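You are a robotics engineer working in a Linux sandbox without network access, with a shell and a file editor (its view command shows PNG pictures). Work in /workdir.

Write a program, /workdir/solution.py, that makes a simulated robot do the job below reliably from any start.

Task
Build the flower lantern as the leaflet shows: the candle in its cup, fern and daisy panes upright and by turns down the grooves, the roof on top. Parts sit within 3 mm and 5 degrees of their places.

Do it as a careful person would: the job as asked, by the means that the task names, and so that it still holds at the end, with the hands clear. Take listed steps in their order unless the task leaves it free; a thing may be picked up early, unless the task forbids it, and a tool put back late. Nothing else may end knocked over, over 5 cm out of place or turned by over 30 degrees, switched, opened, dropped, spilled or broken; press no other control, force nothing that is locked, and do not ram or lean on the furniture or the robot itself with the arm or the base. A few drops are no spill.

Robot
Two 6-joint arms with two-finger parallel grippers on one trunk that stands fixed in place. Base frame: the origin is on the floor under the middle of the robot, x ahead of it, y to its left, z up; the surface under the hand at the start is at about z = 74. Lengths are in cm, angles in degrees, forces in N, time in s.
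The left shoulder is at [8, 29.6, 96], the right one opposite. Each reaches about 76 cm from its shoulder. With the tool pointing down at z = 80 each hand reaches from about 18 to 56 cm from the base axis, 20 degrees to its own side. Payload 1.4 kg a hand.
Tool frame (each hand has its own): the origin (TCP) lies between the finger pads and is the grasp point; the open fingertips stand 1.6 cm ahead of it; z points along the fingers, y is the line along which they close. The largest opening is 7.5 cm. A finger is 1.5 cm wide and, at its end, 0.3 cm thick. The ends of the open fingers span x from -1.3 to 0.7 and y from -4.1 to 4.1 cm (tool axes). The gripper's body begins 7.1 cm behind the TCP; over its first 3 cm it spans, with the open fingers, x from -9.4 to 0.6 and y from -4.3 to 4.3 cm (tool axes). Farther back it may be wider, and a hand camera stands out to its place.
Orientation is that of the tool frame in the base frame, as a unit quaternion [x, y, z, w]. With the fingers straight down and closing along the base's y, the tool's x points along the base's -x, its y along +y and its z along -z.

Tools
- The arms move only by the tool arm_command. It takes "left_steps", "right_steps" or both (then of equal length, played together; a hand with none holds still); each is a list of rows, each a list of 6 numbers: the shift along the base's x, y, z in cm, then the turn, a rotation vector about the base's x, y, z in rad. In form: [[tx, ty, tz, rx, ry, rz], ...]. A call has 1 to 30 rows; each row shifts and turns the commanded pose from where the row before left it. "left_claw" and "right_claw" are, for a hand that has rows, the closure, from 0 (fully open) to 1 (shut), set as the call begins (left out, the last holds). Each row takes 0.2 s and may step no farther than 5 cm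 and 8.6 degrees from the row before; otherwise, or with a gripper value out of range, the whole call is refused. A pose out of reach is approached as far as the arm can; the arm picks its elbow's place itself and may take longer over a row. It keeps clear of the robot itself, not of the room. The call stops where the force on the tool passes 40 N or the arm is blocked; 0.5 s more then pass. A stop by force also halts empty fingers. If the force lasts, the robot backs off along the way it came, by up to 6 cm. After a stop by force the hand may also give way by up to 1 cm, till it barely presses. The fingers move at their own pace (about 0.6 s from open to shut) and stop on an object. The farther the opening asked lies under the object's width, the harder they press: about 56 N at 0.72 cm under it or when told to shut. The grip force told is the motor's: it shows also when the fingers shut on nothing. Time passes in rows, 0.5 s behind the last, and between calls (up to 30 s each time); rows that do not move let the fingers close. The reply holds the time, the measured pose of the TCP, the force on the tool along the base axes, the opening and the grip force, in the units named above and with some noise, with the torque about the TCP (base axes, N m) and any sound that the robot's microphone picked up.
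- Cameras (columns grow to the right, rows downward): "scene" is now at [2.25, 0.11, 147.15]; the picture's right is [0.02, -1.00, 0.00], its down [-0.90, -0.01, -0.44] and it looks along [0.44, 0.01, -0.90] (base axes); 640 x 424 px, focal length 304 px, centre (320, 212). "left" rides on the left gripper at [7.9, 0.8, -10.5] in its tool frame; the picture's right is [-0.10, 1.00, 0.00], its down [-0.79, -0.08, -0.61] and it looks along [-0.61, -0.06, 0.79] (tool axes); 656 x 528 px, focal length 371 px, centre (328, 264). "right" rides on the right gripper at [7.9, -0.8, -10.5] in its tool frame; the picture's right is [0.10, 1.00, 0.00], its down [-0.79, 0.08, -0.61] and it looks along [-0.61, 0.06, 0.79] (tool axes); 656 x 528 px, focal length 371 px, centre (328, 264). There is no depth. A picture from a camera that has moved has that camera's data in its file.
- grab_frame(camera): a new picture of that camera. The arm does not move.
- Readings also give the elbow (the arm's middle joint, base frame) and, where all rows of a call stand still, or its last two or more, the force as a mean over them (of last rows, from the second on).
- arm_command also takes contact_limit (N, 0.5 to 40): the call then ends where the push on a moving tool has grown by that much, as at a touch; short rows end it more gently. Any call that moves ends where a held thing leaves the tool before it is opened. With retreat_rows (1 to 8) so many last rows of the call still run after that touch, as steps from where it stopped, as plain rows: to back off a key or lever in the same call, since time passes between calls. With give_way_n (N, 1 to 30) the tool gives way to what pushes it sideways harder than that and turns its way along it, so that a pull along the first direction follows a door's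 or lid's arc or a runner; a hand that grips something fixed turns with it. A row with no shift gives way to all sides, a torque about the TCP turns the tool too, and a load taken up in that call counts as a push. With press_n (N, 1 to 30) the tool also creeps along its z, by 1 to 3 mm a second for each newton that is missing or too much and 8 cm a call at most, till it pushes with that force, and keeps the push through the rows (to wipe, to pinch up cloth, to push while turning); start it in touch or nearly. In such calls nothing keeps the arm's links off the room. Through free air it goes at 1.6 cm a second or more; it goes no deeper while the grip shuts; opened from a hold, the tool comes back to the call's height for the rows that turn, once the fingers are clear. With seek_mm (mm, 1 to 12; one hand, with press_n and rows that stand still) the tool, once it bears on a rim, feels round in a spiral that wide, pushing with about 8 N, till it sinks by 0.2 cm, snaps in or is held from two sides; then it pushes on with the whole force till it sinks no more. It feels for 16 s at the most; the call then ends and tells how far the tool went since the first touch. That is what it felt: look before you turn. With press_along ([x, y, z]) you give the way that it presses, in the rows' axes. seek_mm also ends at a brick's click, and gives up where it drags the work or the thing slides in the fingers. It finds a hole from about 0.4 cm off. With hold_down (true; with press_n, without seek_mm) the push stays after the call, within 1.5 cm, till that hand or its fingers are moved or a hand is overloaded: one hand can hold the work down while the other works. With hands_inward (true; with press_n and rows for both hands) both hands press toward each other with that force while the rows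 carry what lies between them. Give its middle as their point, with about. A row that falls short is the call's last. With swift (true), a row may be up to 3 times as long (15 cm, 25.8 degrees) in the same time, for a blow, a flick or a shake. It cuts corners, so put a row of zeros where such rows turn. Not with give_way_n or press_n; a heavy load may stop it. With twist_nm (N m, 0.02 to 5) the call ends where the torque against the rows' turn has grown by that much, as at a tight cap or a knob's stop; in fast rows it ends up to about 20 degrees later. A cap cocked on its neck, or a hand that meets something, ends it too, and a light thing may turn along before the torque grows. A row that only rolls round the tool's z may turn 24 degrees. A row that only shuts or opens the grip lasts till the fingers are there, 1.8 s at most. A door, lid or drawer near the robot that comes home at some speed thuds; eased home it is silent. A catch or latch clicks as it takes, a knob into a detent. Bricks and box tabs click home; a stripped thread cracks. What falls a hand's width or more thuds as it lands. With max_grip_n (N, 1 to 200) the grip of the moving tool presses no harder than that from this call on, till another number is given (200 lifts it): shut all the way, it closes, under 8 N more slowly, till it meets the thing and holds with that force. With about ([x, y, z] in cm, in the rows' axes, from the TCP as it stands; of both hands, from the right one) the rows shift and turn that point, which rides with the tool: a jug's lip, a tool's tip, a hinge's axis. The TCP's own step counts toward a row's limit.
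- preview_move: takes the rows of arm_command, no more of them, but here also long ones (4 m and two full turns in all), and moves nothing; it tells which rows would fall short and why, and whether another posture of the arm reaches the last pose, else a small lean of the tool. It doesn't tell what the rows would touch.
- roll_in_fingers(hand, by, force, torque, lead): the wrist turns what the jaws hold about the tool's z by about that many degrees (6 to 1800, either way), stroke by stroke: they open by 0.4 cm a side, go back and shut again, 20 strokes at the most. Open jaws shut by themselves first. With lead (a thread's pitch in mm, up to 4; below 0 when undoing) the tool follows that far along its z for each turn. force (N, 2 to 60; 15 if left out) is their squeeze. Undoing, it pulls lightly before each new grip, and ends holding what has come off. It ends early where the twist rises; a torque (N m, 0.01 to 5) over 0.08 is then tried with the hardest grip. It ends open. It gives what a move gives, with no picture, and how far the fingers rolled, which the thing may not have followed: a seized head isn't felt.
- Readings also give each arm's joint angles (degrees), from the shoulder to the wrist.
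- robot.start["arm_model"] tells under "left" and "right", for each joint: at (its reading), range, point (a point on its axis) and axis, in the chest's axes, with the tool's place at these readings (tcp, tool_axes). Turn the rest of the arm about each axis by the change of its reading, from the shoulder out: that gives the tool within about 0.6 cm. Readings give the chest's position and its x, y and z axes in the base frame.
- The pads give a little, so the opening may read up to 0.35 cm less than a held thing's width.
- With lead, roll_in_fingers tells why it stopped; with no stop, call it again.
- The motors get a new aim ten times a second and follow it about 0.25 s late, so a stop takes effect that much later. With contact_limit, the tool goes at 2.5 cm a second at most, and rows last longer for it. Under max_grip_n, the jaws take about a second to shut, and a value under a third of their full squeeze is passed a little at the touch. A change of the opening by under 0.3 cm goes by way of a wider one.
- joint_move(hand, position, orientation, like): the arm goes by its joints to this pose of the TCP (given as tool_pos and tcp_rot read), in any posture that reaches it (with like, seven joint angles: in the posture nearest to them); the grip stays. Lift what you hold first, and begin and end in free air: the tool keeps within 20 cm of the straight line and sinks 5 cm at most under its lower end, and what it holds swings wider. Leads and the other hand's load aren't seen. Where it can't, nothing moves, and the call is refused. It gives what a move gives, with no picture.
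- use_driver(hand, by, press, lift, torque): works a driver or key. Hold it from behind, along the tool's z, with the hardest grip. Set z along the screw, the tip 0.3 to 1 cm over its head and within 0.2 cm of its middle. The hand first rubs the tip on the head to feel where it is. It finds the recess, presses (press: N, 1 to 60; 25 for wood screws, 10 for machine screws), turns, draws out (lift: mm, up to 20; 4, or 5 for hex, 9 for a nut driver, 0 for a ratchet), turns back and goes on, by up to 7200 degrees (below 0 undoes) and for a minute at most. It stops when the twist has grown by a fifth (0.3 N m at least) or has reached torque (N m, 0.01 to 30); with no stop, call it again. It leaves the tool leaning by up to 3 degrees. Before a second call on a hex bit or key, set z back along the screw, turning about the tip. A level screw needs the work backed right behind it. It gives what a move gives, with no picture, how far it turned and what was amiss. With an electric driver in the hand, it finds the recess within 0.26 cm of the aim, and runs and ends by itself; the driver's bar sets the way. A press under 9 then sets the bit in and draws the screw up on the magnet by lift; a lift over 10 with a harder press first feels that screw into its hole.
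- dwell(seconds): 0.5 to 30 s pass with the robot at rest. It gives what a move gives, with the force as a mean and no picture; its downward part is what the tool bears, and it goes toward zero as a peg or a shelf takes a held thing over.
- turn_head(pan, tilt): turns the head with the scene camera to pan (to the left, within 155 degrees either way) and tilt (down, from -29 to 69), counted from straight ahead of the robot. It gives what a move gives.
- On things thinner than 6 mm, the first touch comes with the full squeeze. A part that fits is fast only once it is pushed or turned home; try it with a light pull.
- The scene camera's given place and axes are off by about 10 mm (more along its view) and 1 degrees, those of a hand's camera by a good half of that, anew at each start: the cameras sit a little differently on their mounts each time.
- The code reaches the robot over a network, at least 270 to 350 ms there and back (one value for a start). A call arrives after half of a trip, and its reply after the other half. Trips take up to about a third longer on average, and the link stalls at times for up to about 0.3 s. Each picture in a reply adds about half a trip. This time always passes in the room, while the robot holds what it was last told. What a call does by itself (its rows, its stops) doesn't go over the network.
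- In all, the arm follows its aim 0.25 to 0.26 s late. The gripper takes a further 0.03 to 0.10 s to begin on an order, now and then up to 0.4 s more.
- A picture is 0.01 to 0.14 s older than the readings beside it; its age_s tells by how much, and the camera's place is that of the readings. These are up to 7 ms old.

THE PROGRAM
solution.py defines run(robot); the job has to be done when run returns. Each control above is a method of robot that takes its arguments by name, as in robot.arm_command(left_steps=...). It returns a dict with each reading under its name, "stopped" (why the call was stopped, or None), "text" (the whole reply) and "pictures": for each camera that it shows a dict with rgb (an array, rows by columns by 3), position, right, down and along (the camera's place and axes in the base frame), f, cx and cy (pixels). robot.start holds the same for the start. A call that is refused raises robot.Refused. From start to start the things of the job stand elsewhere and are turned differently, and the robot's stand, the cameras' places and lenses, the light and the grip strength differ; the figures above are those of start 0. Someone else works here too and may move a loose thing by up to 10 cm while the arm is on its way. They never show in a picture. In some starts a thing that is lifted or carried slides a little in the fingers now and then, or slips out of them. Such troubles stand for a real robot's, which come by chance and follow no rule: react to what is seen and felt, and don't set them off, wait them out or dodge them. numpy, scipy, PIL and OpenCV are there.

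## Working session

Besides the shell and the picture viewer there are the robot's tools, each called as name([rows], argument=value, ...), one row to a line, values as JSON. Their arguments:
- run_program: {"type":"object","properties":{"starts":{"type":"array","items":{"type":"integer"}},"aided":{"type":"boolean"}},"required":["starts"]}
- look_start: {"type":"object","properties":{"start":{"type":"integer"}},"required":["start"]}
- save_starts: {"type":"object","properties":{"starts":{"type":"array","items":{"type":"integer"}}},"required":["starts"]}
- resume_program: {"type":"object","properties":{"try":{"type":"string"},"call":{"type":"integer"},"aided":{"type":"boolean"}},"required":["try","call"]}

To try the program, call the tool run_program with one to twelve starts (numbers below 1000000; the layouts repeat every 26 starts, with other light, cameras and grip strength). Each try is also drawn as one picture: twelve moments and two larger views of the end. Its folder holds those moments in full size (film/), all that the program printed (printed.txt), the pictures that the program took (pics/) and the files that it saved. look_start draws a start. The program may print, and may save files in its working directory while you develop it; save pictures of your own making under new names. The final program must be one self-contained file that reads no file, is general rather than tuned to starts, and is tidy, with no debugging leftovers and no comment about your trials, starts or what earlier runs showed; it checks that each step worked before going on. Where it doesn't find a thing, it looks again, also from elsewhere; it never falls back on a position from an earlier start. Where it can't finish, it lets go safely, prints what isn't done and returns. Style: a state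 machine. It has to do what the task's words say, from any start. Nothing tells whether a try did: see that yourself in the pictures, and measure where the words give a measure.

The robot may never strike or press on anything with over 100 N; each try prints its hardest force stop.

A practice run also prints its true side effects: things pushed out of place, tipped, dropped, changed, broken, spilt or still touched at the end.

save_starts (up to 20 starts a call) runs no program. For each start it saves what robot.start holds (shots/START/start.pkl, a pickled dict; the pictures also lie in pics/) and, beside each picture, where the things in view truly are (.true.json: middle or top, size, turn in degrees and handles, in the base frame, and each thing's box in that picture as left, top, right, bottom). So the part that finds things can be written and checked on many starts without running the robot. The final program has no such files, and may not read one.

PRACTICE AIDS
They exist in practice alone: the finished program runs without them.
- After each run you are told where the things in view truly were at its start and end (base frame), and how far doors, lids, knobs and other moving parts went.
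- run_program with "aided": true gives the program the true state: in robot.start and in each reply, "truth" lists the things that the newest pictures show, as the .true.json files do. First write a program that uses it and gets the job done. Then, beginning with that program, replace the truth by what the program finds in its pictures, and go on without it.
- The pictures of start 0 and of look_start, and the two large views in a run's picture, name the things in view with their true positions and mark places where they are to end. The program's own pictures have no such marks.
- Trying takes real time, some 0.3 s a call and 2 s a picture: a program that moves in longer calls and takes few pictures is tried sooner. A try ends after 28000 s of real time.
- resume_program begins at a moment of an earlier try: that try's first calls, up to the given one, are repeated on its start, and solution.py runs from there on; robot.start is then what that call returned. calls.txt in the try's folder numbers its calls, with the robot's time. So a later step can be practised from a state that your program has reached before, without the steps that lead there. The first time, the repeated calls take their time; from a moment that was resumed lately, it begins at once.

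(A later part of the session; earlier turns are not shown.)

```bash
cd /workdir && cat src/p4_arm.py
```

```text
# ------------------------------------------------------------ what is known of the scene

class Belief:
    """A Kalman filter over each arm's six joint offsets and its shift, and the things' x, y and yaw."""

    PARTS = {"left": range(0, 9), "right": range(9, 18),
             "base": range(18, 21), "rack": range(21, 24), "candle": range(24, 27), "roof": range(27, 30)}

    def __init__(self):
        self.mean = np.zeros(30)
        self.covariance = np.diag(np.r_[[1.0, 1.0, 1.0, 3, 3, 4, 0.7, 0.5, 0.6] * 2, [1.0] * 12] ** 2)
        self.known = set()
        self.backdrop = backdrop(90, 0)

    def tool(self, hand, joints):
        errors = self.mean[self.PARTS[hand]]
        return shift(*errors[6:]) @ forward(hand, joints + errors[:6])

    def joints(self, hand, tool):
        errors = self.mean[self.PARTS[hand]]
        return joints_for(hand, shift(*-errors[6:]) @ tool) - errors[:6]

    def camera(self, view):
        return self.tool(view.hand, view.joints) @ view.mount

    def place(self, name):
        x, y, yaw = self.mean[self.PARTS[name]]
        return shift(x, y, TABLE_HEIGHT) @ turn("z", yaw)

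    def put(self, name, pose, within=5.0, degrees=20.0):
        part = self.PARTS[name]
        self.mean[part] = *pose[:2, 3], heading_of(pose[:3, 0])
        self.covariance[part, :] = self.covariance[:, part] = 0
        self.loosen(name, within, degrees)
        self.known.add(name)

    def loosen(self, name, within, degrees):
        part = self.PARTS[name]
        self.covariance[part, part] += np.array([within, within, degrees * (name != "candle")]) ** 2

    def expect(self, view, name):
        """A thing's pose in the camera frame, its slopes over the state, and its covariance."""
        pose = inverse(self.camera(view)) @ self.place(name)
        slopes = np.zeros((6, len(self.mean)))
        for i in (*self.PARTS[view.hand], *self.PARTS[name]):
            self.mean[i] += 1e-3
            slopes[:, i] = to_twist(inverse(pose) @ inverse(self.camera(view)) @ self.place(name)) / 1e-3
            self.mean[i] -= 1e-3
        play = seen_from(inverse(view.mount @ pose), spread(0.12, 0.3))
        return pose, slopes, slopes @ self.covariance @ slopes.T + play

    def learn(self, view, name, fit):
        before = self.mean.copy()
        for _ in range(3):
            pose, slopes, covariance = self.expect(view, name)
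            gain = self.covariance @ slopes.T @ np.linalg.inv(covariance)
            self.mean = before + gain @ (to_twist(inverse(pose) @ fit.pose) + slopes @ (self.mean - before))
        left_over = np.linalg.inv(np.linalg.inv(covariance) + fit.information)
        self.covariance -= gain @ (covariance - left_over) @ gain.T
        part = self.PARTS[view.hand][:6]
        self.covariance[part, part] += 0.05 ** 2


# -------------------------------------------------------------------------------- arms

class Arm:
    """One arm, moved by true tool poses: it allows for joint offsets, sag and friction."""

    FRICTION = np.array([0.28, 0.75, 0.5, 0.38, 0.4, 0.31])     # degrees that a moving joint trails by
    QUIVER = FRICTION * [1, 1, -1, 1, 1, 1]                     # frees the joints, but hardly moves the tool
    FADING = np.array([2.4, -2.1, 1.8, -1.5, 1.2, -0.9, 0])
    MOST_SAG = np.array([1.2, 1.2, 1.5, 0.035, 0.035, 0.035])

    def __init__(self, robot, hand, belief):
        self.robot, self.hand, self.belief = robot, hand, belief
        self.read(robot.start)
        self.aim = self.reading             # the pose last commanded
        self.sag = np.zeros(6)              # the row from where the tool rests to its aim, friction apart
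        self.drag = np.zeros(6)             # -1 to 1: the way each joint last moved
        self.stated_mount = inverse(self.reading) @ self.stated_pose(robot.start["pictures"][hand])
        self.mount = self.stated_mount
        self.load = None                    # what it holds: a shape and its pose in the tool frame
        self.gripped = None                 # that pose as the fingers shut

    @staticmethod
    def stated_pose(picture):
        axes = np.array([picture["right"], picture["down"], picture["along"]], float).T
        return frame(Rotation.from_matrix(axes).as_matrix(), picture["position"])

    def read(self, reply):
        hand = self.hand
        self.reading = frame(Rotation.from_quat(reply[f"{hand}_tcp_rot"]).as_matrix(), reply[f"{hand}_tool_pos"])
        self.joints = joints_for(hand, self.reading)
        self.opening = reply[f"{hand}_grip_width"]
        self.force = np.array(reply[f"{hand}_contact_force"])

    @property
    def tool(self):
        return self.belief.tool(self.hand, self.joints)

    def joints_at(self, tool):
        return self.belief.joints(self.hand, tool)

    def margin(self, tool):
        """How many degrees the nearest joint limit is away at this pose; a stretched elbow's count less."""
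        joints = self.joints_at(tool)
        return min(((joints - LOWEST) * [1, 1, 0.6, 1, 1, 1]).min(), (HIGHEST - joints).min())

    def room(self, tool, opening):
        """How far the hand stays off the robot's body as the robot itself reckons, without the joint offsets."""
        if tool[0, 3] > 36:
            return math.inf
        return clearance(carry(forward(self.hand, self.joints_at(tool)), hand_points(opening)), body_shape().solids)

    def eased(self, tool):
        """The pose, leant outward as far as the wrist's limit calls for."""
        for _ in range(6):
            joints = self.joints_at(tool)
            excess = joints[3] - (HIGHEST[3] - 1.5)
            if excess < 0.05:
                break
            outward = turn("z", -SIDE[self.hand] * joints[0])
            lean = outward @ turn("y", -0.7 * excess) @ inverse(outward)
            tool = frame(lean[:3, :3] @ tool[:3, :3], tool[:3, 3])
        return tool

    def command(self, rows, **options):
        """Tells whether the rows ran without a stop."""
        reply = self.robot.arm_command(**{f"{self.hand}_steps": rows}, **options)
        self.read(reply)
        if reply["stopped"]:
            self.aim, self.drag = self.reading, np.zeros(6)
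        return not reply["stopped"]

    def steer(self, aims, **options):
        """Takes the aim through these joint angles."""
        rows = []
        for joints in aims:
            pose = after_row(forward(self.hand, joints), self.sag)
            row, self.aim = row_between(self.aim, pose), pose
            parts = max(1, math.ceil(np.linalg.norm(row[:3]) / 4.8), math.ceil(np.linalg.norm(row[3:]) / 0.145))
            rows += [(row / parts).tolist()] * parts
        return all(self.command(rows[first:first + 30], **options) for first in range(0, len(rows), 30))

    def joints_along(self, path):
        return np.clip([self.joints_at(tool) for tool in path], LOWEST + 0.5, HIGHEST - 0.5)

    def follow(self, path, settle=False, **options):
        """Takes a row for each pose. To settle, in free air, the joints quiver to rest at the last."""
        goals, aims = self.joints_along(path), []
        for last, joints in zip([self.joints, *goals], goals):
            way = np.sign(joints - last)
            self.drag = way + (self.drag - way) * np.exp(-abs(joints - last) / 0.17)
            aims.append(joints + self.FRICTION * self.drag)
        if not settle:
            return self.steer(aims, **options) and near(self.tool, path[-1], 2.5, 6)
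        self.drag, rest = np.zeros(6), forward(self.hand, goals[-1])
        if not (self.steer([*aims, *goals[-1] + np.outer(self.FADING, self.QUIVER)]) and near(self.reading, rest, 2, 4)):
            return False
        trust = 0.4 if near(self.reading, rest, 0.15, 0.4) else 0.85
        self.sag = np.clip(self.sag + trust * row_between(self.reading, rest), -self.MOST_SAG, self.MOST_SAG)
        return True

    def way_to(self, start, goal, step, rows=1):
        """Poses on the direct way round the shoulder, turning the way that the wrist allows."""
        change = self.joints_at(goal) - self.joints_at(start)
        swing = SIDE[self.hand] * (change[5] - change[0])
        swing += wrap(heading_of(goal[:3, 1]) - heading_of(start[:3, 1]) - swing)
        rest = to_twist(inverse(start) @ turn("z", -swing) @ goal)[3:]
        first, last = (pose[:3, 3] - SHOULDER[self.hand] for pose in (start, goal))
        sweep = wrap(heading_of(last) - heading_of(first))
        run = carry(turn("z", -sweep), last) - first
        angle = abs(swing) + math.degrees(np.linalg.norm(rest))
        count = max(rows, math.ceil(np.linalg.norm(last - first) / step), math.ceil(angle / (2.5 * step)))
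        return [self.eased(frame((turn("z", s * swing) @ start @ from_twist(np.r_[0, 0, 0, s * rest]))[:3, :3],
                                 SHOULDER[self.hand] + carry(turn("z", s * sweep), first + s * run)))
                for s in np.arange(1, count + 1) / count]

    def move(self, goal, step=1.5, **options):
        return self.follow(self.way_to(self.tool, goal, step, 2), **options)

    def drawn_back(self, tool):
        """The pose, shifted so far that neither the hand nor its load reaches the leaflets."""
        points, (normal, offset) = hand_points(7.5), np.split(self.belief.backdrop[0], [3])
        if self.load:
            points = np.vstack([points, carry(self.load[1], self.load[0].edges[:, 0])])
        depth = max(0.0, -(carry(tool, points) @ normal + offset).min())
        return self.eased(shift(*depth * normal[:2] / (normal[:2] @ normal[:2])) @ tool)

    def travel(self, goal, height, step=2.6, **options):
        """Goes up to the height, across, and down to the goal."""
        raised = [shift(z=height - pose[2, 3]) @ pose for pose in (self.tool, goal) if pose[2, 3] < height - 0.3]
        stops = [self.tool, *raised, goal]
        return self.follow([self.drawn_back(pose) for a, b in zip(stops, stops[1:]) for pose in self.way_to(a, b, step)],
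                           **options)

    def dipped(self, tool, depth):
        """The pose after the shoulder alone has lowered the tool by this much."""
        joints = self.joints_at(tool)
        joints[1] += math.degrees(depth / (math.dist(tool[:2, 3], SHOULDER[self.hand][:2]) - 2))
        return self.belief.tool(self.hand, joints)

    def dip(self, depth):
        """Lowers the tool by the shoulder alone, so that friction cannot lead it off its arc."""
        start = joints_for(self.hand, after_row(self.aim, -self.sag))
        change = self.joints_at(self.dipped(self.tool, depth))[1] - self.joints[1] + math.copysign(self.FRICTION[1], depth)
        return self.steer([start + [0, share * change, 0, 0, 0, 0] for share in np.linspace(0, 1, 7)[1:]])

    def wiggle_to(self, goal):
        """Goes slowly with the joints quivering, so that a part feels its way past a rim."""
        goals = self.joints_along(self.way_to(self.tool, goal, 0.15, 6))
        goals = np.vstack([goals, [goals[-1]] * len(self.FADING)])
        sizes = np.r_[self.FADING[0] * (-1.0) ** np.arange(len(goals) - len(self.FADING), 0, -1), self.FADING]
        self.drag = np.zeros(6)
        return self.steer(goals + 0.8 * np.outer(sizes, self.QUIVER))

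    def open_to(self, width):
        self.command([[0.0] * 6] * 3, **{f"{self.hand}_claw": float(np.clip(1 - width / 7.5, 0, 1))})

    def look(self, picture=None):
        picture = picture or self.robot.grab_frame(camera=self.hand)["pictures"][self.hand]
        view = View(picture, self.mount)
        view.hand, view.load = self.hand, self.load
        view.joints = joints_for(self.hand, self.stated_pose(picture) @ inverse(self.stated_mount))
        view.cover(finger_pieces(self.opening))
        return view

    def take(self, shape, held):
        """Measures where the fingers have shut on a part that still stands as it stood."""
        covariance = seen_from(shift(*inverse(held)[:3, 3]), spread([0.15, 0.06, 0.05], [0.6, 0.4, 0.5]))
        fit = self.look().refine(shape, inverse(self.mount) @ held, covariance)
        self.gripped = self.mount @ fit.pose if fit.support > 0.55 else held
        self.load = shape, self.gripped

    def check_load(self, view, others):
        """Measures how the load sits now: it may have slid down and swung about the pads."""
        shape, held = self.load
        seen = Shape().add(shape).hide_behind(others, inverse(self.tool @ held))
        prior, pads = inverse(self.mount) @ self.gripped, shift(*inverse(self.gripped)[:3, 3])
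        covariance = seen_from(pads, spread([0.05, 0.06, 0.4], [0.6, 2.5, 0.5]))

        def fit_from(drop, swing, width=1.0):
            start = inverse(self.mount) @ held @ pads @ shift(z=-drop) @ turn("y", swing) @ inverse(pads)
            return view.refine(seen, prior, width ** 2 * covariance, start)

        def score(fit):
            slide = to_twist(inverse(held @ pads) @ self.mount @ fit.pose @ pads)
            return fit.support - 0.015 * min(5.0, np.linalg.norm(slide / [0.15, 0.1, 0.4, 0.02, 0.03, 0.02]))

        fits = [fit_from(drop, swing) for drop in (0, 0.3, 0.6, 0.9, 1.2) for swing in (0, -2.5, 2.5, -5, 5)]
        if max(fit.support for fit in fits) < 0.68:
            fits += [fit_from(drop, swing, 3) for drop in np.arange(-0.6, 2.8, 0.3) for swing in range(-12, 13, 4)]
        fit = max(fits, key=score)
        if fit.support > 0.55:
            self.load = view.load = shape, self.mount @ fit.pose
        return fit.support > 0.55

    def calibrate(self, picture=None):
        """Finds where the camera really sits on the hand, from the outlines of the fingers."""
        view = View(picture or self.robot.grab_frame(camera=self.hand)["pictures"][self.hand], self.mount)
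        fingers, prior = finger_shape(self.hand, round(self.opening, 2)), inverse(self.stated_mount)
        covariance = seen_from(self.stated_mount, spread([0.4, 0.4, 0.9], 0.4))
        fit = max((view.refine(fingers, prior, covariance, view.align(fingers, prior, covariance))
                   for _ in range(4)), key=lambda fit: fit.support)
        if fit.support > 0.65:
            self.mount = inverse(fit.pose)
        return fit.support > 0.65
```

```bash
cd /workdir && cat src/p1_geometry.py src/p2_shapes.py
```

```text
"""Builds the flower lantern: the candle, three fern panes, three daisy panes, the roof.

The hand cameras find the parts by fitting their shapes to the edges in a picture. Every
fit also refines the joint offsets of the arm that carries the camera. Lengths are in cm,
angles in degrees; a pose is a 4 x 4 matrix and a twist is [shift, rotation vector in rad].
"""
import itertools
import math
from dataclasses import dataclass, replace
from functools import cache, cached_property

import cv2
import numpy as np
from scipy.spatial.transform import Rotation

cv2.setNumThreads(1)


# ------------------------------------------------------------------------------- poses

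def frame(rotation, place):
    pose = np.eye(4)
    pose[:3, :3], pose[:3, 3] = rotation, place
    return pose


def shift(x=0.0, y=0.0, z=0.0):
    pose = np.eye(4)
    pose[:3, 3] = x, y, z
    return pose


def turn(axis, degrees):
    i, j = {"x": (1, 2), "y": (2, 0), "z": (0, 1)}[axis]
    c, s = math.cos(math.radians(degrees)), math.sin(math.radians(degrees))
    pose = np.eye(4)
    pose[i, i], pose[i, j], pose[j, i], pose[j, j] = c, -s, s, c
    return pose


def inverse(pose):
    return frame(pose[:3, :3].T, -pose[:3, :3].T @ pose[:3, 3])


def carry(pose, points):
    return np.asarray(points, float) @ pose[:3, :3].T + pose[:3, 3]


def from_twist(twist):
    return frame(cv2.Rodrigues(np.array(twist[3:], float))[0], twist[:3])


def to_twist(pose):
    return np.r_[pose[:3, 3], Rotation.from_matrix(pose[:3, :3]).as_rotvec()]


def row_between(start, goal):
    """The shift, and the turn about the base's axes, that lead from one pose to another."""
    return np.r_[goal[:3, 3] - start[:3, 3], to_twist(goal @ inverse(start))[3:]]


def after_row(pose, row):
    return frame(from_twist(row)[:3, :3] @ pose[:3, :3], pose[:3, 3] + row[:3])


def near(pose, other, within, degrees):
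    row = row_between(pose, other)
    return np.linalg.norm(row[:3]) < within and np.linalg.norm(row[3:]) < math.radians(degrees)


def blend(start, goal, share):
    return start @ from_twist(share * to_twist(inverse(start) @ goal))


def spread(shifts, angles):
    """Covariance of a twist with these standard deviations, in cm and degrees."""
    return np.diag(np.r_[np.ones(3) * shifts, np.radians(np.ones(3) * angles)] ** 2 + 1e-10)


def seen_from(pose, covariance):
    """The covariance of a twist about the frame at this pose, in the frame around it."""
    rotation = pose[:3, :3]
    lever = np.cross(pose[:3, 3], rotation.T).T
    adjoint = np.block([[rotation, lever], [np.zeros((3, 3)), rotation]])
    return adjoint @ covariance @ adjoint.T


def heading_of(vector):
    return math.degrees(math.atan2(vector[1], vector[0]))


def lean_of(pose):
    return math.degrees(math.acos(np.clip(pose[2, 2], -1, 1)))


def wrap(degrees, period=360.0):
    return (degrees + period / 2) % period - period / 2


def tool_at(place, heading, tilt):
    """A tool whose fingers lean by tilt toward the heading, with its camera behind them."""
    return shift(*place) @ turn("z", heading) @ turn("y", 180 - tilt)


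# -------------------------------------------------------------------------- kinematics

SIDE = {"left": 1.0, "right": -1.0}
SHOULDER = {hand: np.array([6, 30 * side, 96]) for hand, side in SIDE.items()}
LOWEST = np.array([-148.0, -88, 29, -88, 2, -118])
HIGHEST = np.array([173.0, 118, 175, 88, 178, 118])
UPPER_ARM, FOREARM = 26.4, math.hypot(24.5, 6.0)
FOREARM_KINK = math.degrees(math.atan2(6.0, 24.5))


def forward(hand, q):
    side = SIDE[hand]
    return (shift(*SHOULDER[hand]) @ turn("z", -side * q[0]) @ shift(x=2) @ turn("y", q[1])
            @ shift(z=UPPER_ARM) @ turn("y", q[2] - 90) @ shift(24.5, 0, 6) @ turn("y", q[3] - 90)
            @ shift(z=-7.4) @ turn("x", side * (q[4] - 90)) @ turn("z", side * q[5])
            @ shift(-4.4, 0, -16.62) @ turn("y", 180))


def joints_for(hand, tool):
    """The joint angles for a tool pose; beyond the arm's length the elbow comes out straight."""
    side = SIDE[hand]
    wrist = carry(tool, [-4.4, 0, -16.62]) - SHOULDER[hand]
    azimuth = heading_of(wrist)
    x, _, z = (turn("z", -azimuth) @ tool)[:3, :3].T
    pitch, sideways = math.atan2(-z[0], -z[2]), math.asin(np.clip(z[1], -1, 1))
    out = math.hypot(wrist[0], wrist[1]) + 7.4 * math.sin(pitch) - 2
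    up = wrist[2] + 7.4 * math.cos(pitch)
    span = math.hypot(out, up)

    def corner(a, b, opposite):
        return math.degrees(math.acos(max(-1, min(1, (a * a + b * b - opposite ** 2) / (2 * a * b)))))

    shoulder = math.degrees(math.atan2(out, up)) - corner(UPPER_ARM, span, FOREARM)
    elbow = 180 - corner(UPPER_ARM, FOREARM, span) + FOREARM_KINK
    unrolled = np.array([-math.cos(pitch), 0, math.sin(pitch)])
    roll = math.degrees(math.atan2(x @ np.cross(z, unrolled), x @ unrolled))
    return np.array([-side * azimuth, shoulder, elbow, 180 + math.degrees(pitch) - shoulder - elbow,
                     90 + side * math.degrees(sideways), -side * roll])


# ------------------------------------------------------------------------------ shapes

TABLE_HEIGHT = 74.0
PLATE, POST_TOP, POST_CIRCLE, POST_RADIUS = 1.4, 11.3, 6.625, 0.936
PANE_WIDTH, PANE_THICKNESS, PANE_HEIGHT = 5.6, 0.4, 10.0
CANDLE_RADIUS, CANDLE_HEIGHT = 1.9, 4.5
KNOB_RADIUS, ROOF_SEAT = 1.25, 10.6
POCKET_DEPTH = 1.8
TABLE, DARK, BROWN, GOLD, PINE, FERN, DAISY, COPPER, WAX, EITHER_PANE = range(10)
UP = np.array([0, 0, 1.0])

# A pane's frame has its origin in the middle of its foot, x along its width and z up.
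GROOVES = [turn("z", 60 * k - 60) @ shift(0, POST_CIRCLE * math.sqrt(0.75), PLATE) for k in range(6)]
POCKETS = [shift(x, y, 0.6) for y in (-6.2, 0, 6.2) for x in (-4, 4)]
HALF_TURNS = [turn("z", 0), turn("z", 180)]
SIXTH_TURNS = [turn("z", 60 * k) for k in range(6)]


def ring(corners, radius, z):
    angles = 2 * np.pi * np.arange(corners) / corners
    return np.c_[radius * np.cos(angles), radius * np.sin(angles), np.full(corners, z)]


def rectangle(low, high, z):
    return np.array([[low[0], low[1], z], [high[0], low[1], z], [high[0], high[1], z], [low[0], high[1], z]])


class Shape:
    """Points on a thing's edges, coloured points on its faces, and the solids that hide them."""

    def __init__(self):
        self.edges = np.zeros((0, 4, 3))      # point, step to the next, the two faces' normals
        self.sharp = np.zeros(0, bool)        # shows also where it is not an outline
        self.patches = np.zeros((0, 2, 3))    # point, normal
        self.colours = np.zeros(0, int)
        self.solids = []                      # convex bodies as planes [normal, -offset]

    def edge(self, a, b, first, second, spacing=0.7, sharp=True):
        a, b = np.array(a, float), np.array(b, float)
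        count = max(1, round(np.linalg.norm(b - a) / spacing))
        step = (b - a) / count
        rows = [[a + (k + 0.5) * step, step, first, second] for k in range(count)]
        self.edges = np.concatenate([self.edges, rows])
        self.sharp = np.r_[self.sharp, [sharp] * count]

    def paint(self, points, normal, colour):
        self.patches = np.concatenate([self.patches, [[point, normal] for point in points]])
        self.colours = np.r_[self.colours, [colour] * len(points)]

    def block(self, low, high, colour=None, spacing=0.7, smooth=False, rims="low high"):
        """A convex body between two level polygons."""
        after = np.roll(low, -1, 0)
        normals = np.cross(after - low, high - low)
        normals /= np.linalg.norm(normals, axis=1)[:, None]
        for i, normal in enumerate(normals):
            j = (i + 1) % len(low)
            self.edge(low[i], high[i], normal, normals[i - 1], spacing, not smooth)
            if "low" in rims:
                self.edge(low[i], low[j], normal, -UP, spacing)
            if "high" in rims:
                self.edge(high[i], high[j], normal, UP, spacing)
            if colour is not None:
                self.paint(self.grid(low[i], low[j], high[i], high[j]), normal, colour)
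        walls = np.c_[normals, -(normals * low).sum(1)]
        self.solids.append(np.vstack([walls, [0, 0, 1, -high[0, 2]], [0, 0, -1, low[0, 2]]]))

    @staticmethod
    def grid(a, b, c, d, spacing=2.0):
        across, along = (max(1, round(np.linalg.norm(side) / spacing)) for side in (b - a, c - a))
        return [(a + (b - a) * u) * (1 - v) + (c + (d - c) * u) * v
                for u in (np.arange(across) + 0.5) / across for v in (np.arange(along) + 0.5) / along]

    def surround(self, radius):
        """Adds the bare table around a thing that stands on it."""
        self.paint(ring(18, radius, 0), UP, TABLE)
        return self

    def add(self, other, pose=np.eye(4), edges=True):
        def placed(rows):
            rows = rows @ pose[:3, :3].T
            rows[:, 0] += pose[:3, 3]
            return rows

        if edges:
            self.edges, self.sharp = np.concatenate([self.edges, placed(other.edges)]), np.r_[self.sharp, other.sharp]
        self.patches = np.concatenate([self.patches, placed(other.patches)])
        self.colours = np.r_[self.colours, other.colours]
        return self.hide_behind(other, pose)

    def hide_behind(self, other, pose):
        back = inverse(pose)
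        self.solids += [planes @ back for planes in other.solids]
        return self


@cache
def post_shape():
    post, top = Shape(), ring(12, POST_RADIUS, POST_TOP)
    post.block(ring(12, POST_RADIUS, PLATE), top, BROWN, smooth=True, rims="")
    post.paint([[0.2, 0, POST_TOP]], UP, BROWN)
    for i in (0, 1, 2, 5, 6, 9, 10, 11):
        post.edge(top[i], top[(i + 1) % 12], UP, turn("z", 30 * i + 15)[:3, 0], 0.25)
    for angle in (120, 240):
        groove = turn("z", angle)
        corners = carry(groove, rectangle([0.398, -0.267], [0.864, 0.267], POST_TOP))
        for i in (0, 2, 3):
            post.edge(corners[i], corners[(i + 1) % 4], UP, UP, 0.25)
        for lip in corners[1:3]:
            post.edge(lip, [*lip[:2], PLATE], groove[:3, 0], groove[:3, 0], 1.0)
    return post


@cache
def base_shape():
    base = Shape()
    base.block(ring(6, 8.3, 0), ring(6, 8.3, PLATE), spacing=0.5)
    base.paint([*ring(6, 1.0, PLATE), *ring(12, 3.6, PLATE), *ring(18, 5.2, PLATE)], UP, DARK)
    base.paint(ring(24, 2.21, 2.2), UP, GOLD)
    for radius in (2.03, 2.39):
        rim = ring(24, radius, 2.2)
        for a, b in zip(rim, np.roll(rim, -1, 0)):
            base.edge(a, b, UP, UP)
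    for k in range(6):
        base.add(post_shape(), turn("z", 60 * k) @ shift(x=POST_CIRCLE))
    return base


@cache
def pane_shape(kind=None, slack=0.0):
    """A pane; with slack, the room that it may take up as it leans in its pocket."""
    pane, half = Shape(), np.array([PANE_WIDTH, PANE_THICKNESS]) / 2
    wide = half + [0, slack]
    pane.block(rectangle(-half, half, 0), rectangle(-wide, wide, PANE_HEIGHT), spacing=0.35)
    if kind is not None:
        for side in (-1, 1):
            y = side * wide[1]
            pane.paint([[x, y, z] for x in (-1.8, 0, 1.8) for z in (2.5, 4.5, 6.5, 8.5)], [0, side, 0], kind)
    return pane


@cache
def held_pane_shape():
    """A pane as its own hand's camera sees it, edge on. The lines across it tell if it has slid."""
    pane, x, y = Shape().add(pane_shape()), PANE_WIDTH / 2, PANE_THICKNESS / 4
    lines = [(-x, 0, [-1, 0, 0]), *((along, PANE_HEIGHT, UP) for along in (-x, 0.44 - x, x - 0.44, x))]
    for along, z, normal in 4 * lines:
        pane.edge([along, -y, z], [along, y, z], normal, normal, y)
    return pane


@cache
def rack_shape():
    rack = Shape()

    def box(low, high, bottom, top):
        rack.block(rectangle(low, high, bottom), rectangle(low, high, top), spacing=0.9, smooth=True)

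    box([-7.6, -7.4], [7.6, 7.4], 0, 0.55)
    for row in (-6.2, 0, 6.2):
        for near in (row - 1.08, row + 0.3):
            box([-7.6, near], [7.6, near + 0.78], 0.55, 2.38)
            rack.paint([[x, near + 0.4, 2.38] for x in range(-6, 7, 2)], UP, PINE)
        for start, end in ((-7.6, -6.96), (-1.05, 1.05), (6.96, 7.6)):
            box([start, row - 0.3], [end, row + 0.3], 0.55, 2.38)
    rack.paint([[x, y, 0.55] for x in range(-6, 7, 2) for y in (-4, -2.2, 2.2, 4)], UP, PINE)
    return rack


@cache
def candle_shape():
    candle = Shape()
    candle.block(ring(24, CANDLE_RADIUS, 0.1), ring(24, CANDLE_RADIUS, CANDLE_HEIGHT), WAX, 0.4, smooth=True)
    candle.paint(ring(12, 1.3, CANDLE_HEIGHT), UP, WAX)
    return candle


@cache
def roof_shape():
    roof, eaves = Shape(), ring(6, 8.33, 1.3)
    roof.block(ring(6, 8.33, 0), eaves, spacing=0.5, rims="low")
    roof.block(eaves, ring(6, 2.31, 2.8), COPPER, smooth=True, rims="")
    for k in range(6):
        outward = turn("z", 60 * k + 30)[:3, 0]
        roof.edge(eaves[k], eaves[(k + 1) % 6], outward, 0.28 * outward + 0.96 * UP, 0.5)
    roof.block(ring(24, KNOB_RADIUS, 3.83), ring(24, KNOB_RADIUS, 5.3), GOLD, 0.4, smooth=True)
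    roof.paint(ring(8, 0.6, 5.3), UP, GOLD)
    return roof


@cache
def body_shape():
    """The robot's own platform, its mast and its shoulders."""
    body = Shape()
    body.block(rectangle([-30, -45], [16.5, 45], 81), rectangle([-30, -45], [16.5, 45], 87.3), spacing=99)
    for x, y, radius, top in ((0, 0, 9, 150), (7, 30, 5.5, 101), (7, -30, 5.5, 101)):
        body.block(ring(8, radius, 87) + [x, y, 0], ring(8, radius, top) + [x, y, 0], spacing=99)
    return body


def backdrop(distance, heading):
    """The room behind the face of the leaflets, whose foot is this far off; with 1 cm to spare."""
    face = turn("z", heading) @ shift(distance - 1, 0, TABLE_HEIGHT) @ turn("y", 25)
    return -inverse(face)[:1]


@cache
def finger_shape(hand, opening):
    """The outlines of both fingers as the hand's camera sees them, in the tool frame."""
    fingers, facing = Shape(), [1, 0, -1]
    for side in (-1, 1):
        root = 2.39 if side == SIDE[hand] else 2.55
        lines = [[(0.6, 0.32, 1.3), (0.587, 0.708, -0.8), 0.2],
                 [(0.582, 0.94, -1.5), (0.561, 2.185, -4.4), 0.2],
                 [(0.557, root, -5.1), (0.55, root + 0.01, -5.9), 0.12],
                 [(0.603, 0.04, 1.567), (0.603, 0.2, 1.567), 0.05],
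                 [(-1.415, -0.015, 0.6), (-4.5, 0.19, -2.8), 0.25]]
        if side != SIDE[hand]:
            lines.append([(0.55, 0.3, -6.046), (0.55, 2.2, -6.046), 0.2])
        for a, b, spacing in lines:
            a, b = ([x, side * (opening / 2 + y), z] for x, y, z in (a, b))
            fingers.edge(a, b, facing, facing, spacing)
    return fingers


def finger_pieces(opening):
    """Corners of convex pieces that together cover the fingers and their rail."""
    sections = [(1.6, -0.8, 0.33), (0.6, -1.45, 0.46), (-1.0, -2.9, 0.76), (-4.8, -6.4, 2.45), (-6.2, -9.4, 2.6)]
    pieces = [[[x, side * (opening / 2 + y), z] for z, back, thick in pair for x in (back, 0.62) for y in (0, thick)]
              for side in (-1, 1) for pair in zip(sections, sections[1:])]
    return pieces + [[[x, y, z] for x in (-4.5, 0.62) for y in (-6.4, 6.4) for z in (-6.0, -10.0)]]


@cache
def hand_points(opening):
    """Points on the outside of the fingers, the gripper's body and the camera."""
    boxes = [((-9.4, 0.6), (-5.0, 5.0), (-12.0, -6.0)), ((6.0, 11.0), (-3.0, 3.0), (-14.0, -9.0))]
    pieces = finger_pieces(opening)[:-1] + [[[x, y, z] for x in a for y in b for z in c] for a, b, c in boxes]
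    points = [[x + y / 8, y, -6.0] for x in np.arange(-8.8, 0.1, 1.1) for y in np.arange(-4.4, 4.5, 1.1)]
    for corners in np.array(pieces):
        for i, j in ((i, i | bit) for i in range(8) for bit in (1, 2, 4) if not i & bit):
            points += list(np.linspace(corners[i], corners[j], 2 + int(np.linalg.norm(corners[i] - corners[j]) / 0.8)))
    return np.unique(np.round(points, 2), axis=0)


def clearance(points, solids):
    """About how far the points stay off the solids."""
    planes = np.vstack(solids)
    starts = np.cumsum([0] + [len(solid) for solid in solids[:-1]])
    return np.maximum.reduceat(points @ planes[:, :3].T + planes[:, 3], starts, axis=1).min()
```

```bash
cd /workdir && cat src/p3_vision.py src/p5_scene.py
```

```text
# ------------------------------------------------------------------------------ vision

RANDOM = np.random.default_rng(0)

# Ranges of log red/blue, of log green over both, and of log brightness, with the table as the gauge.
TABLE_TRAITS = (-0.34, 0.03, 0.0)
COLOURS = {
    TABLE: [(-0.55, -0.15), (-0.02, 0.08), (-0.9, 0.4)],
    DARK: [(-0.07, 0.13), (-0.03, 0.03), (-1.1, -0.15)],
    BROWN: [(0.15, 0.9), (-0.06, 0.025), (-1.9, -0.35)],
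    GOLD: [(0.6, 2.4), (0.13, 0.5), (-1.3, 0.4)],
    PINE: [(0.3, 0.78), (0.015, 0.11), (-0.6, 0.45)],
    FERN: [(0.05, 0.55), (0.125, 0.45), (-1.7, 0.3)],
    DAISY: [(0.1, 0.75), (-0.45, -0.075), (-1.4, 0.3)],
    COPPER: [(0.25, 0.92), (-0.035, 0.06), (-0.55, 0.3)],
    WAX: [(-0.01, 0.27), (0.005, 0.06), (-0.4, 0.9)],
}


def hidden(eye, points, solids):
    """Which of the points lie behind one of the solids."""
    if not solids or not len(points):
        return np.zeros(len(points), bool)
    planes = np.vstack(solids)
    starts = np.cumsum([0] + [len(solid) for solid in solids[:-1]])
    rate = (points - eye) @ planes[:, :3].T + 1e-12
    along = -(planes[:, :3] @ eye + planes[:, 3] + 0.04) / rate
    enters = np.maximum.reduceat(np.where(rate < 0, along, 0), starts, axis=1)
    leaves = np.minimum.reduceat(np.where(rate > 0, along, 1), starts, axis=1)
    return (np.maximum(enters, 0) < np.minimum(leaves, 1)).any(1)


def balanced(colours):
    """Weights for coloured points that give a colour with few points a fair say."""
    weights = np.bincount(colours)[colours] ** -0.5
    return weights / weights.sum()


class Fit:
    """A shape's pose in the camera frame, and how well the picture bears it out."""

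    def __init__(self, pose, information=np.zeros((6, 6)), support=0.0, count=0, tint=0.0):
        self.pose, self.information = pose, information
        self.support, self.count, self.tint = support, count, tint


class View:
    """One picture of a hand's camera."""

    def __init__(self, picture, mount):
        self.mount = mount
        self.rgb = np.ascontiguousarray(picture["rgb"], np.uint8)
        self.image = cv2.GaussianBlur(self.rgb.astype(np.float32), (0, 0), 0.6)
        self.focal, self.centre = picture["f"], np.array([picture["cx"], picture["cy"]]) - 0.5
        self.size = np.array(self.rgb.shape[1::-1])
        self.covered = np.zeros(self.rgb.shape[:2], np.uint8)

    def project(self, points):
        return self.focal * points[..., :2] / np.maximum(points[..., 2:], 0.5) + self.centre

    def cover(self, pieces):
        """Marks what these convex pieces of the hand hide."""
        for corners in pieces:
            outline = cv2.convexHull(self.project(carry(inverse(self.mount), corners)).round().astype(np.int32))
            cv2.fillConvexPoly(self.covered, outline, 1)
            cv2.polylines(self.covered, [outline], True, 1, 7)

    def shows(self, points):
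        pixels = self.project(points)
        inside = (points[:, 2] > 2) & (pixels > 3).all(1) & (pixels < self.size - 4).all(1)
        columns, rows = pixels[inside].astype(int).T
        x, y, z = carry(self.mount, points[inside]).T
        before_fingers, between_fingers = x > 0.9, (abs(y) < 0.14) & (abs(z) < 3)
        inside[inside] = before_fingers | between_fingers | (self.covered[rows, columns] == 0)
        return inside

    def visible_edges(self, shape, pose):
        """Edge points in sight, in the shape's frame, and their normals in the picture."""
        eye, (points, steps, first, second) = inverse(pose)[:3, 3], shape.edges.transpose(1, 0, 2)
        a, b = (((eye - points) * normal).sum(1) > 0 for normal in (first, second))
        keep = ((a != b) | (shape.sharp & a & b)) & self.shows(carry(pose, points))
        keep[keep] = ~hidden(eye, points[keep], shape.solids)
        points, steps = points[keep], steps[keep]
        run = self.project(carry(pose, points + steps / 2)) - self.project(carry(pose, points - steps / 2))
        length = np.linalg.norm(run, axis=1)
        keep = length > 0.8
        return points[keep], run[keep][:, ::-1] * [1, -1] / length[keep, None]

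    def visible_patches(self, shape, pose, anywhere=False):
        eye, (points, normals) = inverse(pose)[:3, 3], shape.patches.transpose(1, 0, 2)
        rays = (eye - points) / np.linalg.norm(eye - points, axis=1)[:, None]
        keep = ((rays * normals).sum(1) > 0.15) & (anywhere or self.shows(carry(pose, points)))
        keep[keep] = ~hidden(eye, points[keep], shape.solids)
        return points[keep], shape.colours[keep]

    def nearest_edges(self, pixels, normals, window):
        """How far along each normal the best edge lies, and a weight for it from 0 to 1."""
        reach = math.ceil(2.5 * window) + 1
        steps = np.arange(-reach, reach + 0.1, 0.5)
        profile = 0
        for aside in (-1, 0, 1):
            line = (pixels + aside * normals[:, ::-1] * [1, -1])[:, None] + steps[:, None] * normals[:, None]
            profile += cv2.remap(self.image, line.astype(np.float32), None, cv2.INTER_CUBIC,
                                 borderMode=cv2.BORDER_REPLICATE)
        slope = np.linalg.norm(profile[:, 2:] - profile[:, :-2], axis=2) / 3
        before, here, after = slope[:, :-2], slope[:, 1:-1], slope[:, 2:]
        peak = (here > before) & (here >= after)
        offsets = steps[2:-2] + peak * 0.25 * (before - after) / np.minimum(before - 2 * here + after, -1e-6)
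        weights = peak * here ** 2 / (here ** 2 + 100) * np.exp(-0.5 * (offsets / window) ** 2)
        best = np.arange(len(pixels)), weights.argmax(1)
        return offsets[best], weights[best]

    def sensitivity(self, pose, points, normals):
        """How many pixels each point moves along its normal for a twist of the shape."""
        placed = carry(pose, points)
        slant = (normals * placed[:, :2]).sum(1) / placed[:, 2]
        pull = (np.c_[normals, -slant] * self.focal / placed[:, 2:]) @ pose[:3, :3]
        return np.c_[pull, np.cross(points, pull)]

    def refine(self, shape, prior, covariance, start=None, windows=(3, 3, 2, 2, 1.5, 1, 1, 0.8, 0.8)):
        """Pulls the shape onto the edges near it."""
        pose, belief = prior if start is None else start, np.linalg.inv(covariance)
        for window in windows:
            points, normals = self.visible_edges(shape, pose)
            if len(points) < 8:
                return Fit(prior)
            offsets, weights = self.nearest_edges(self.project(carry(pose, points)), normals, window)
            slopes = self.sensitivity(pose, points, normals)
            weighted = slopes.T * weights / window ** 2
            information = weighted @ slopes
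            astray = to_twist(inverse(prior) @ pose)
            pose = pose @ from_twist(np.linalg.solve(information + belief, weighted @ offsets - belief @ astray))
        return Fit(pose, information, weights.mean(), len(points), self.tint(shape, pose))

    @cached_property
    def edge_distances(self):
        """For eight directions, each pixel's distance from an edge whose normal points that way."""
        dx, dy = (cv2.Sobel(self.image, cv2.CV_32F, *order) for order in ((1, 0), (0, 1)))
        strongest = (dx * dx + dy * dy).argmax(2)[..., None]
        dx, dy = (np.take_along_axis(d, strongest, 2)[..., 0] for d in (dx, dy))
        edges = (cv2.Canny(dx.astype(np.int16), dy.astype(np.int16), 30, 60, L2gradient=True) > 0) & (self.covered == 0)
        angles = np.degrees(np.arctan2(dy, dx))
        return np.array([cv2.distanceTransform(np.uint8(~(edges & (abs(wrap(angles - 22.5 * k, 180)) < 20))),
                                               cv2.DIST_L2, 3).clip(0, 999) for k in range(8)])

    @cached_property
    def colour_maps(self):
        """For each colour, how well each pixel matches it, from 0 to 1."""
        red, green, blue = np.log(cv2.GaussianBlur(self.image, (0, 0), 1.0) + 12).transpose(2, 0, 1)
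        traits = np.array([red - blue, green - (red + blue) / 2, (red + green + blue) / 3])
        table = (blue - red > 0.12) & (blue > 4.2) & (self.covered == 0)
        cast = np.median(traits[:, table], axis=1) - TABLE_TRAITS if table.sum() > 5000 else np.array([0, 0, 5.0])
        traits -= cast.astype(np.float32)[:, None, None]
        maps = [np.exp(-0.5 * sum(((trait - trait.clip(*limits)) / softness) ** 2
                                  for trait, softness, limits in zip(traits, (0.05, 0.015, 0.12), ranges)).clip(0, 30))
                for ranges in COLOURS.values()]
        maps = np.array(maps + [np.maximum(maps[FERN], maps[DAISY])])
        maps[:, self.covered > 0] = 0.3
        return maps

    def tint(self, shape, pose):
        """How well the picture's colours bear out the shape's; 0 where none of it is in sight."""
        patches, colours = self.visible_patches(shape, pose)
        if not (colours != TABLE).any():
            return 0.0
        values = self.look_up(self.colour_maps, colours, pose, np.zeros((1, 6)), patches, 0)
        return float(values[0] @ balanced(colours))

    def colours_at(self, points):
        """How well each colour matches at these points of the camera frame, a row for each colour."""
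        columns, rows = self.project(points).round().astype(int).T
        return self.colour_maps[:, rows, columns]

    def look_up(self, maps, layers, pose, twists, points, outside):
        """Values of the maps under the points, a row for each twist of the pose."""
        rotations = Rotation.from_rotvec(twists[:, 3:]).as_matrix().transpose(0, 2, 1)
        pixels = self.project(carry(pose, points @ rotations + twists[:, None, :3])) + 0.5
        inside = np.clip(pixels, 0, self.size - 1).astype(int)
        values = maps[layers, inside[..., 1], inside[..., 0]]
        return np.where((abs(pixels - inside) < 2).all(2), values, outside)

    def align(self, shape, prior, covariance, rounds=14, tries=160):
        """A random search for the pose, for when the prior is too vague to refine."""
        root, belief = np.linalg.cholesky(covariance), np.linalg.inv(covariance)
        mean, scatter = np.zeros(6), root
        for _ in range(rounds):
            pose = prior @ from_twist(mean)
            points, normals = self.visible_edges(shape, pose)
            if len(points) < 8:
                break
            chosen = RANDOM.permutation(len(points))[:160]
            points, normals = points[chosen], normals[chosen]
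            blur = np.median(np.linalg.norm(self.sensitivity(pose, points, normals) @ scatter, axis=1))
            twists = mean + RANDOM.standard_normal((tries, 6)) @ scatter.T
            layers = np.round(np.arctan2(normals[:, 1], normals[:, 0]) * 8 / np.pi).astype(int) % 8
            distances = self.look_up(self.edge_distances, layers, prior, twists, points, 99)
            scores = (1 / (1 + (distances / max(1.2, 0.3 * blur)) ** 2)).mean(1)
            patches, colours = self.visible_patches(shape, pose)
            if len(patches):
                scores += self.look_up(self.colour_maps, colours, prior, twists, patches, 0.3) @ balanced(colours)
            scores -= 0.004 * (twists @ belief * twists).sum(1)
            best = twists[np.argsort(-scores)[:tries // 8]]
            moved = best - mean
            mean = best.mean(0)
            scatter = np.linalg.cholesky(0.75 * moved.T @ moved / len(best) + 0.25 * scatter @ scatter.T)
        return prior @ from_twist(mean)

    def locate(self, shape, prior, covariance, tries=2):
        """The best fit near the prior."""
        points, normals = self.visible_edges(shape, prior)
        fits = [self.refine(shape, prior, covariance)]
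        if len(points):
            blur = np.linalg.norm(self.sensitivity(prior, points, normals) @ np.linalg.cholesky(covariance), axis=1)
            for attempt in range(tries):
                if fits[-1].support < 0.78 or (attempt == 0 and np.median(blur) > 6):
                    fits.append(self.refine(shape, prior, covariance, self.align(shape, prior, covariance)))
        return max(fits, key=lambda fit: fit.support + 0.5 * fit.tint)

    def candidates(self, shape, table, yaws, count):
        """Places on the table, as (x, y, yaw), where the colours best fit the shape."""
        nudges = np.array([[x, y, 0] for x in np.arange(-4.5, 4.6, 1.5) for y in np.arange(-4.5, 4.6, 1.5)])
        found = []
        for x in np.arange(16, 72, 10.5):
            for y in np.arange(-52.5, 53, 10.5):
                middle = carry(table, [x, y, 3])
                if middle[2] < 5 or (abs(self.project(middle) - self.centre) > self.centre + 70).any():
                    continue
                for yaw in yaws:
                    pose = table @ shift(x, y) @ turn("z", yaw)
                    patches, colours = self.visible_patches(shape, pose, anywhere=True)
                    twists = np.c_[carry(turn("z", -yaw), nudges), 0 * nudges]
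                    scores = self.look_up(self.colour_maps, colours, pose, twists, patches, 0.25) @ balanced(colours)
                    found.append((scores.max(), *(nudges[scores.argmax(), :2] + [x, y]), yaw))
        best = []
        for _, x, y, yaw in sorted(found, reverse=True):
            if len(best) < count and all(math.hypot(x - a, y - b) > 4 or abs(wrap(yaw - c, 12 * len(yaws))) > 15
                                         for a, b, c in best):
                best.append((x, y, yaw))
        return best


# ------------------------------------------------------------------------------- scene

class Scene:
    """The parts: what stands where, and finding them in pictures."""

    PERIOD = {"base": 60, "rack": 180, "candle": 12, "roof": 60}
    ENOUGH_EDGES = {"base": 80, "rack": 70, "candle": 25, "roof": 60}

    def __init__(self):
        self.belief = Belief()
        self.kinds = [EITHER_PANE] * 6      # the panes go by the numbers of the pockets that they came from
        self.rests = {k: ("rack", pocket) for k, pocket in enumerate(POCKETS)}      # on what, and in what pose
        self.rests.update(candle=("candle", np.eye(4)), roof=("roof", np.eye(4)))
        self.seated = {}                    # the parts that are in their places; for a pane, in which groove
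        self.sighting = {}
        self.overviews = []

    def needed(self):
        """The things that the job still has to do with."""
        holders = {thing for thing, _ in self.rests.values()}
        return [name for name in ("base", "rack", "roof", "candle") if name == "base" or name in holders]

    def patterns(self):
        """The ways to have ferns and daisies by turns in the grooves that agree with the seated panes."""
        return [kinds for kinds in ([FERN, DAISY] * 3, [DAISY, FERN] * 3)
                if all(groove is None or kinds[groove] == self.kinds[key] for key, groove in self.seated.items())]

    def free_grooves(self, pattern, kind):
        return [k for k in range(6) if pattern[k] == kind and k not in self.seated.values()]

    def shape(self, name):
        """A thing with the parts that rest on it, and the table around it."""
        bare, radius = {"base": (base_shape, 9.8), "rack": (rack_shape, 11.5),
                        "candle": (candle_shape, 3.4), "roof": (roof_shape, 9.8)}[name]
        shape = Shape().add(bare()).surround(radius)
        for key, (thing, pose) in self.rests.items():
            if thing == name and key in range(6):
                shape.add(pane_shape(self.kinds[key], 0.35 if name == "rack" else 0.05), pose, edges=False)
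            elif thing == name != key:
                shape.hide_behind(candle_shape() if key == "candle" else roof_shape(), pose)
        return shape

    def obstacles(self, apart_from=None):
        shape = Shape().hide_behind(body_shape(), np.eye(4))
        shape.solids.append(self.belief.backdrop)
        for name in self.belief.known - {apart_from}:
            shape.hide_behind(self.shape(name), self.belief.place(name))
        return shape

    def as_seen(self, view, name, pose):
        """The thing's shape, with all that may stand between it and the camera."""
        shape = self.shape(name).hide_behind(self.obstacles(name), inverse(self.belief.camera(view) @ pose))
        if view.load:
            shape.hide_behind(view.load[0], inverse(view.mount @ pose) @ view.load[1])
        return shape

    def convincing(self, name, fit, support=0.5, edges=0.6):
        return fit.support > support and fit.tint > 0.6 and fit.count >= edges * self.ENOUGH_EDGES[name]

    def in_sight(self, view, name):
        pose = self.belief.expect(view, name)[0]
        return len(view.visible_edges(self.as_seen(view, name, pose), pose)[0]) > 1.5 * self.ENOUGH_EDGES[name]

    def track(self, view, name):
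        """Looks for a thing near its last place. Tells whether it is there."""
        pose, _, covariance = self.belief.expect(view, name)
        shape = self.as_seen(view, name, pose)
        fit = view.locate(shape, pose, covariance)
        if not self.convincing(name, fit, 0.62):
            nudged = view.locate(shape, pose, covariance + spread([0.8, 0.8, 0], [0, 0, 5 * (name != "candle")]))
            if nudged.support > fit.support + 0.05 and self.convincing(name, nudged):
                fit = nudged
                self.belief.loosen(name, 0.8, 5)
        if not self.convincing(name, fit):
            return False
        self.note(view, name, fit)
        return True

    def search(self, view, name):
        """Looks for a thing all over the picture. Tells whether it was found."""
        table = inverse(self.belief.camera(view)) @ shift(z=TABLE_HEIGHT)
        shape, best = self.shape(name), Fit(table)
        yaws = heading_of(self.belief.place(name)[:3, 0]) + np.arange(6, self.PERIOD[name], 12) - self.PERIOD[name] / 2
        for x, y, yaw in view.candidates(shape, table, yaws, 6):
            pose = table @ shift(x, y) @ turn("z", yaw)
            covariance = spread([1.2, 1.2, 0.8], [3.5, 3.5, 9])
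            seen = self.as_seen(view, name, pose)
            fit = view.refine(seen, pose, covariance, view.align(seen, pose, covariance))
            if self.convincing(name, fit, 0.62, 1) and fit.support * fit.tint > best.support * best.tint:
                best = fit
            if best.support * best.tint > 0.68:
                break
        if not best.count:
            return False
        if name == "base":
            pose = max((best.pose @ sixth for sixth in SIXTH_TURNS), key=lambda pose: round(view.tint(shape, pose), 2))
            best = view.refine(self.as_seen(view, name, pose), pose, spread(0.3, 1))
        self.belief.put(name, self.belief.camera(view) @ best.pose)
        self.note(view, name, best)
        return True

    def note(self, view, name, fit):
        self.belief.learn(view, name, fit)
        self.sighting[name] = view, fit.pose

    def seen_at(self, name):
        """The thing's pose as its last picture shows it; true to that arm's model near that spot."""
        view, pose = self.sighting[name]
        return self.belief.camera(view) @ pose

    def find_part(self, view, name, key, part):
        """The pose in which a part rests on a thing just tracked; None if it is not about where it should be."""
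        entry, thing = self.rests.pop(key), self.sighting[name][1]
        shape = Shape().add(part).hide_behind(self.as_seen(view, name, thing), inverse(entry[1]))
        self.rests[key] = entry
        fit = view.locate(shape, thing @ entry[1], spread([0.2, 0.2, 0.6], 2))
        return inverse(thing) @ fit.pose if fit.support > 0.6 and fit.tint > 0.45 and fit.count > 15 else None

    def sort_panes(self):
        """Tells ferns from daisies by their colours, as far as the rack's last picture shows them."""
        view, pose = self.sighting["rack"]
        solids = self.as_seen(view, "rack", pose).solids
        for k in (k for k in range(6) if self.kinds[k] == EITHER_PANE):
            pane = Shape().add(pane_shape(EITHER_PANE, 0.35), POCKETS[k])
            pane.solids = solids
            points, _ = view.visible_patches(pane, pose)
            fern, daisy = view.colours_at(carry(pose, points))[[FERN, DAISY]].sum(1)
            if max(fern, daisy) > max(3, 4 * min(fern, daisy)):
                self.kinds[k] = FERN if fern > daisy else DAISY

    def find_backdrop(self):
        """Finds the line along which the overviews show the table meeting the leaflets' white foot."""
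        distances, headings = np.arange(30, 85, 0.5), np.arange(-60, 61, 2.0)
        grid = np.stack(np.meshgrid(distances, np.arange(-50, 50.0), TABLE_HEIGHT, indexing="ij"), -1).reshape(-1, 3)
        lengths = np.zeros((len(headings), len(distances) - 3))
        for view, (k, heading) in itertools.product(self.overviews, enumerate(headings)):
            points = carry(inverse(self.belief.camera(view)) @ turn("z", heading), grid)
            shown, colours = view.shows(points), np.zeros((2, len(points)))
            colours[:, shown] = view.colours_at(points[shown])[[TABLE, WAX]] > 0.5
            table, paper = colours.reshape(2, len(distances), -1)
            lengths[k] += (table[:-3] * paper[3:]).sum(1)
        best = lengths.max(1).argmax()
        if lengths.max() > 20:
            nearest = (lengths[best] > 0.6 * lengths.max()).argmax()
            self.belief.backdrop = backdrop(distances[nearest] + 1, headings[best])

    def bare_table(self, points):
        """Whether the overviews show table under these points, where no known thing hides them."""
        solids = self.obstacles().solids
        seen, bare = np.zeros((2, len(points)), bool)
        for view in self.overviews:
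            camera = self.belief.camera(view)
            placed = carry(inverse(camera), points)
            shown = view.shows(placed) & ~hidden(camera[:3, 3], points, solids)
            seen |= shown
            bare[shown] |= view.colours_at(placed[shown])[TABLE] > 0.5
        return (seen & ~bare).sum() <= 1
```

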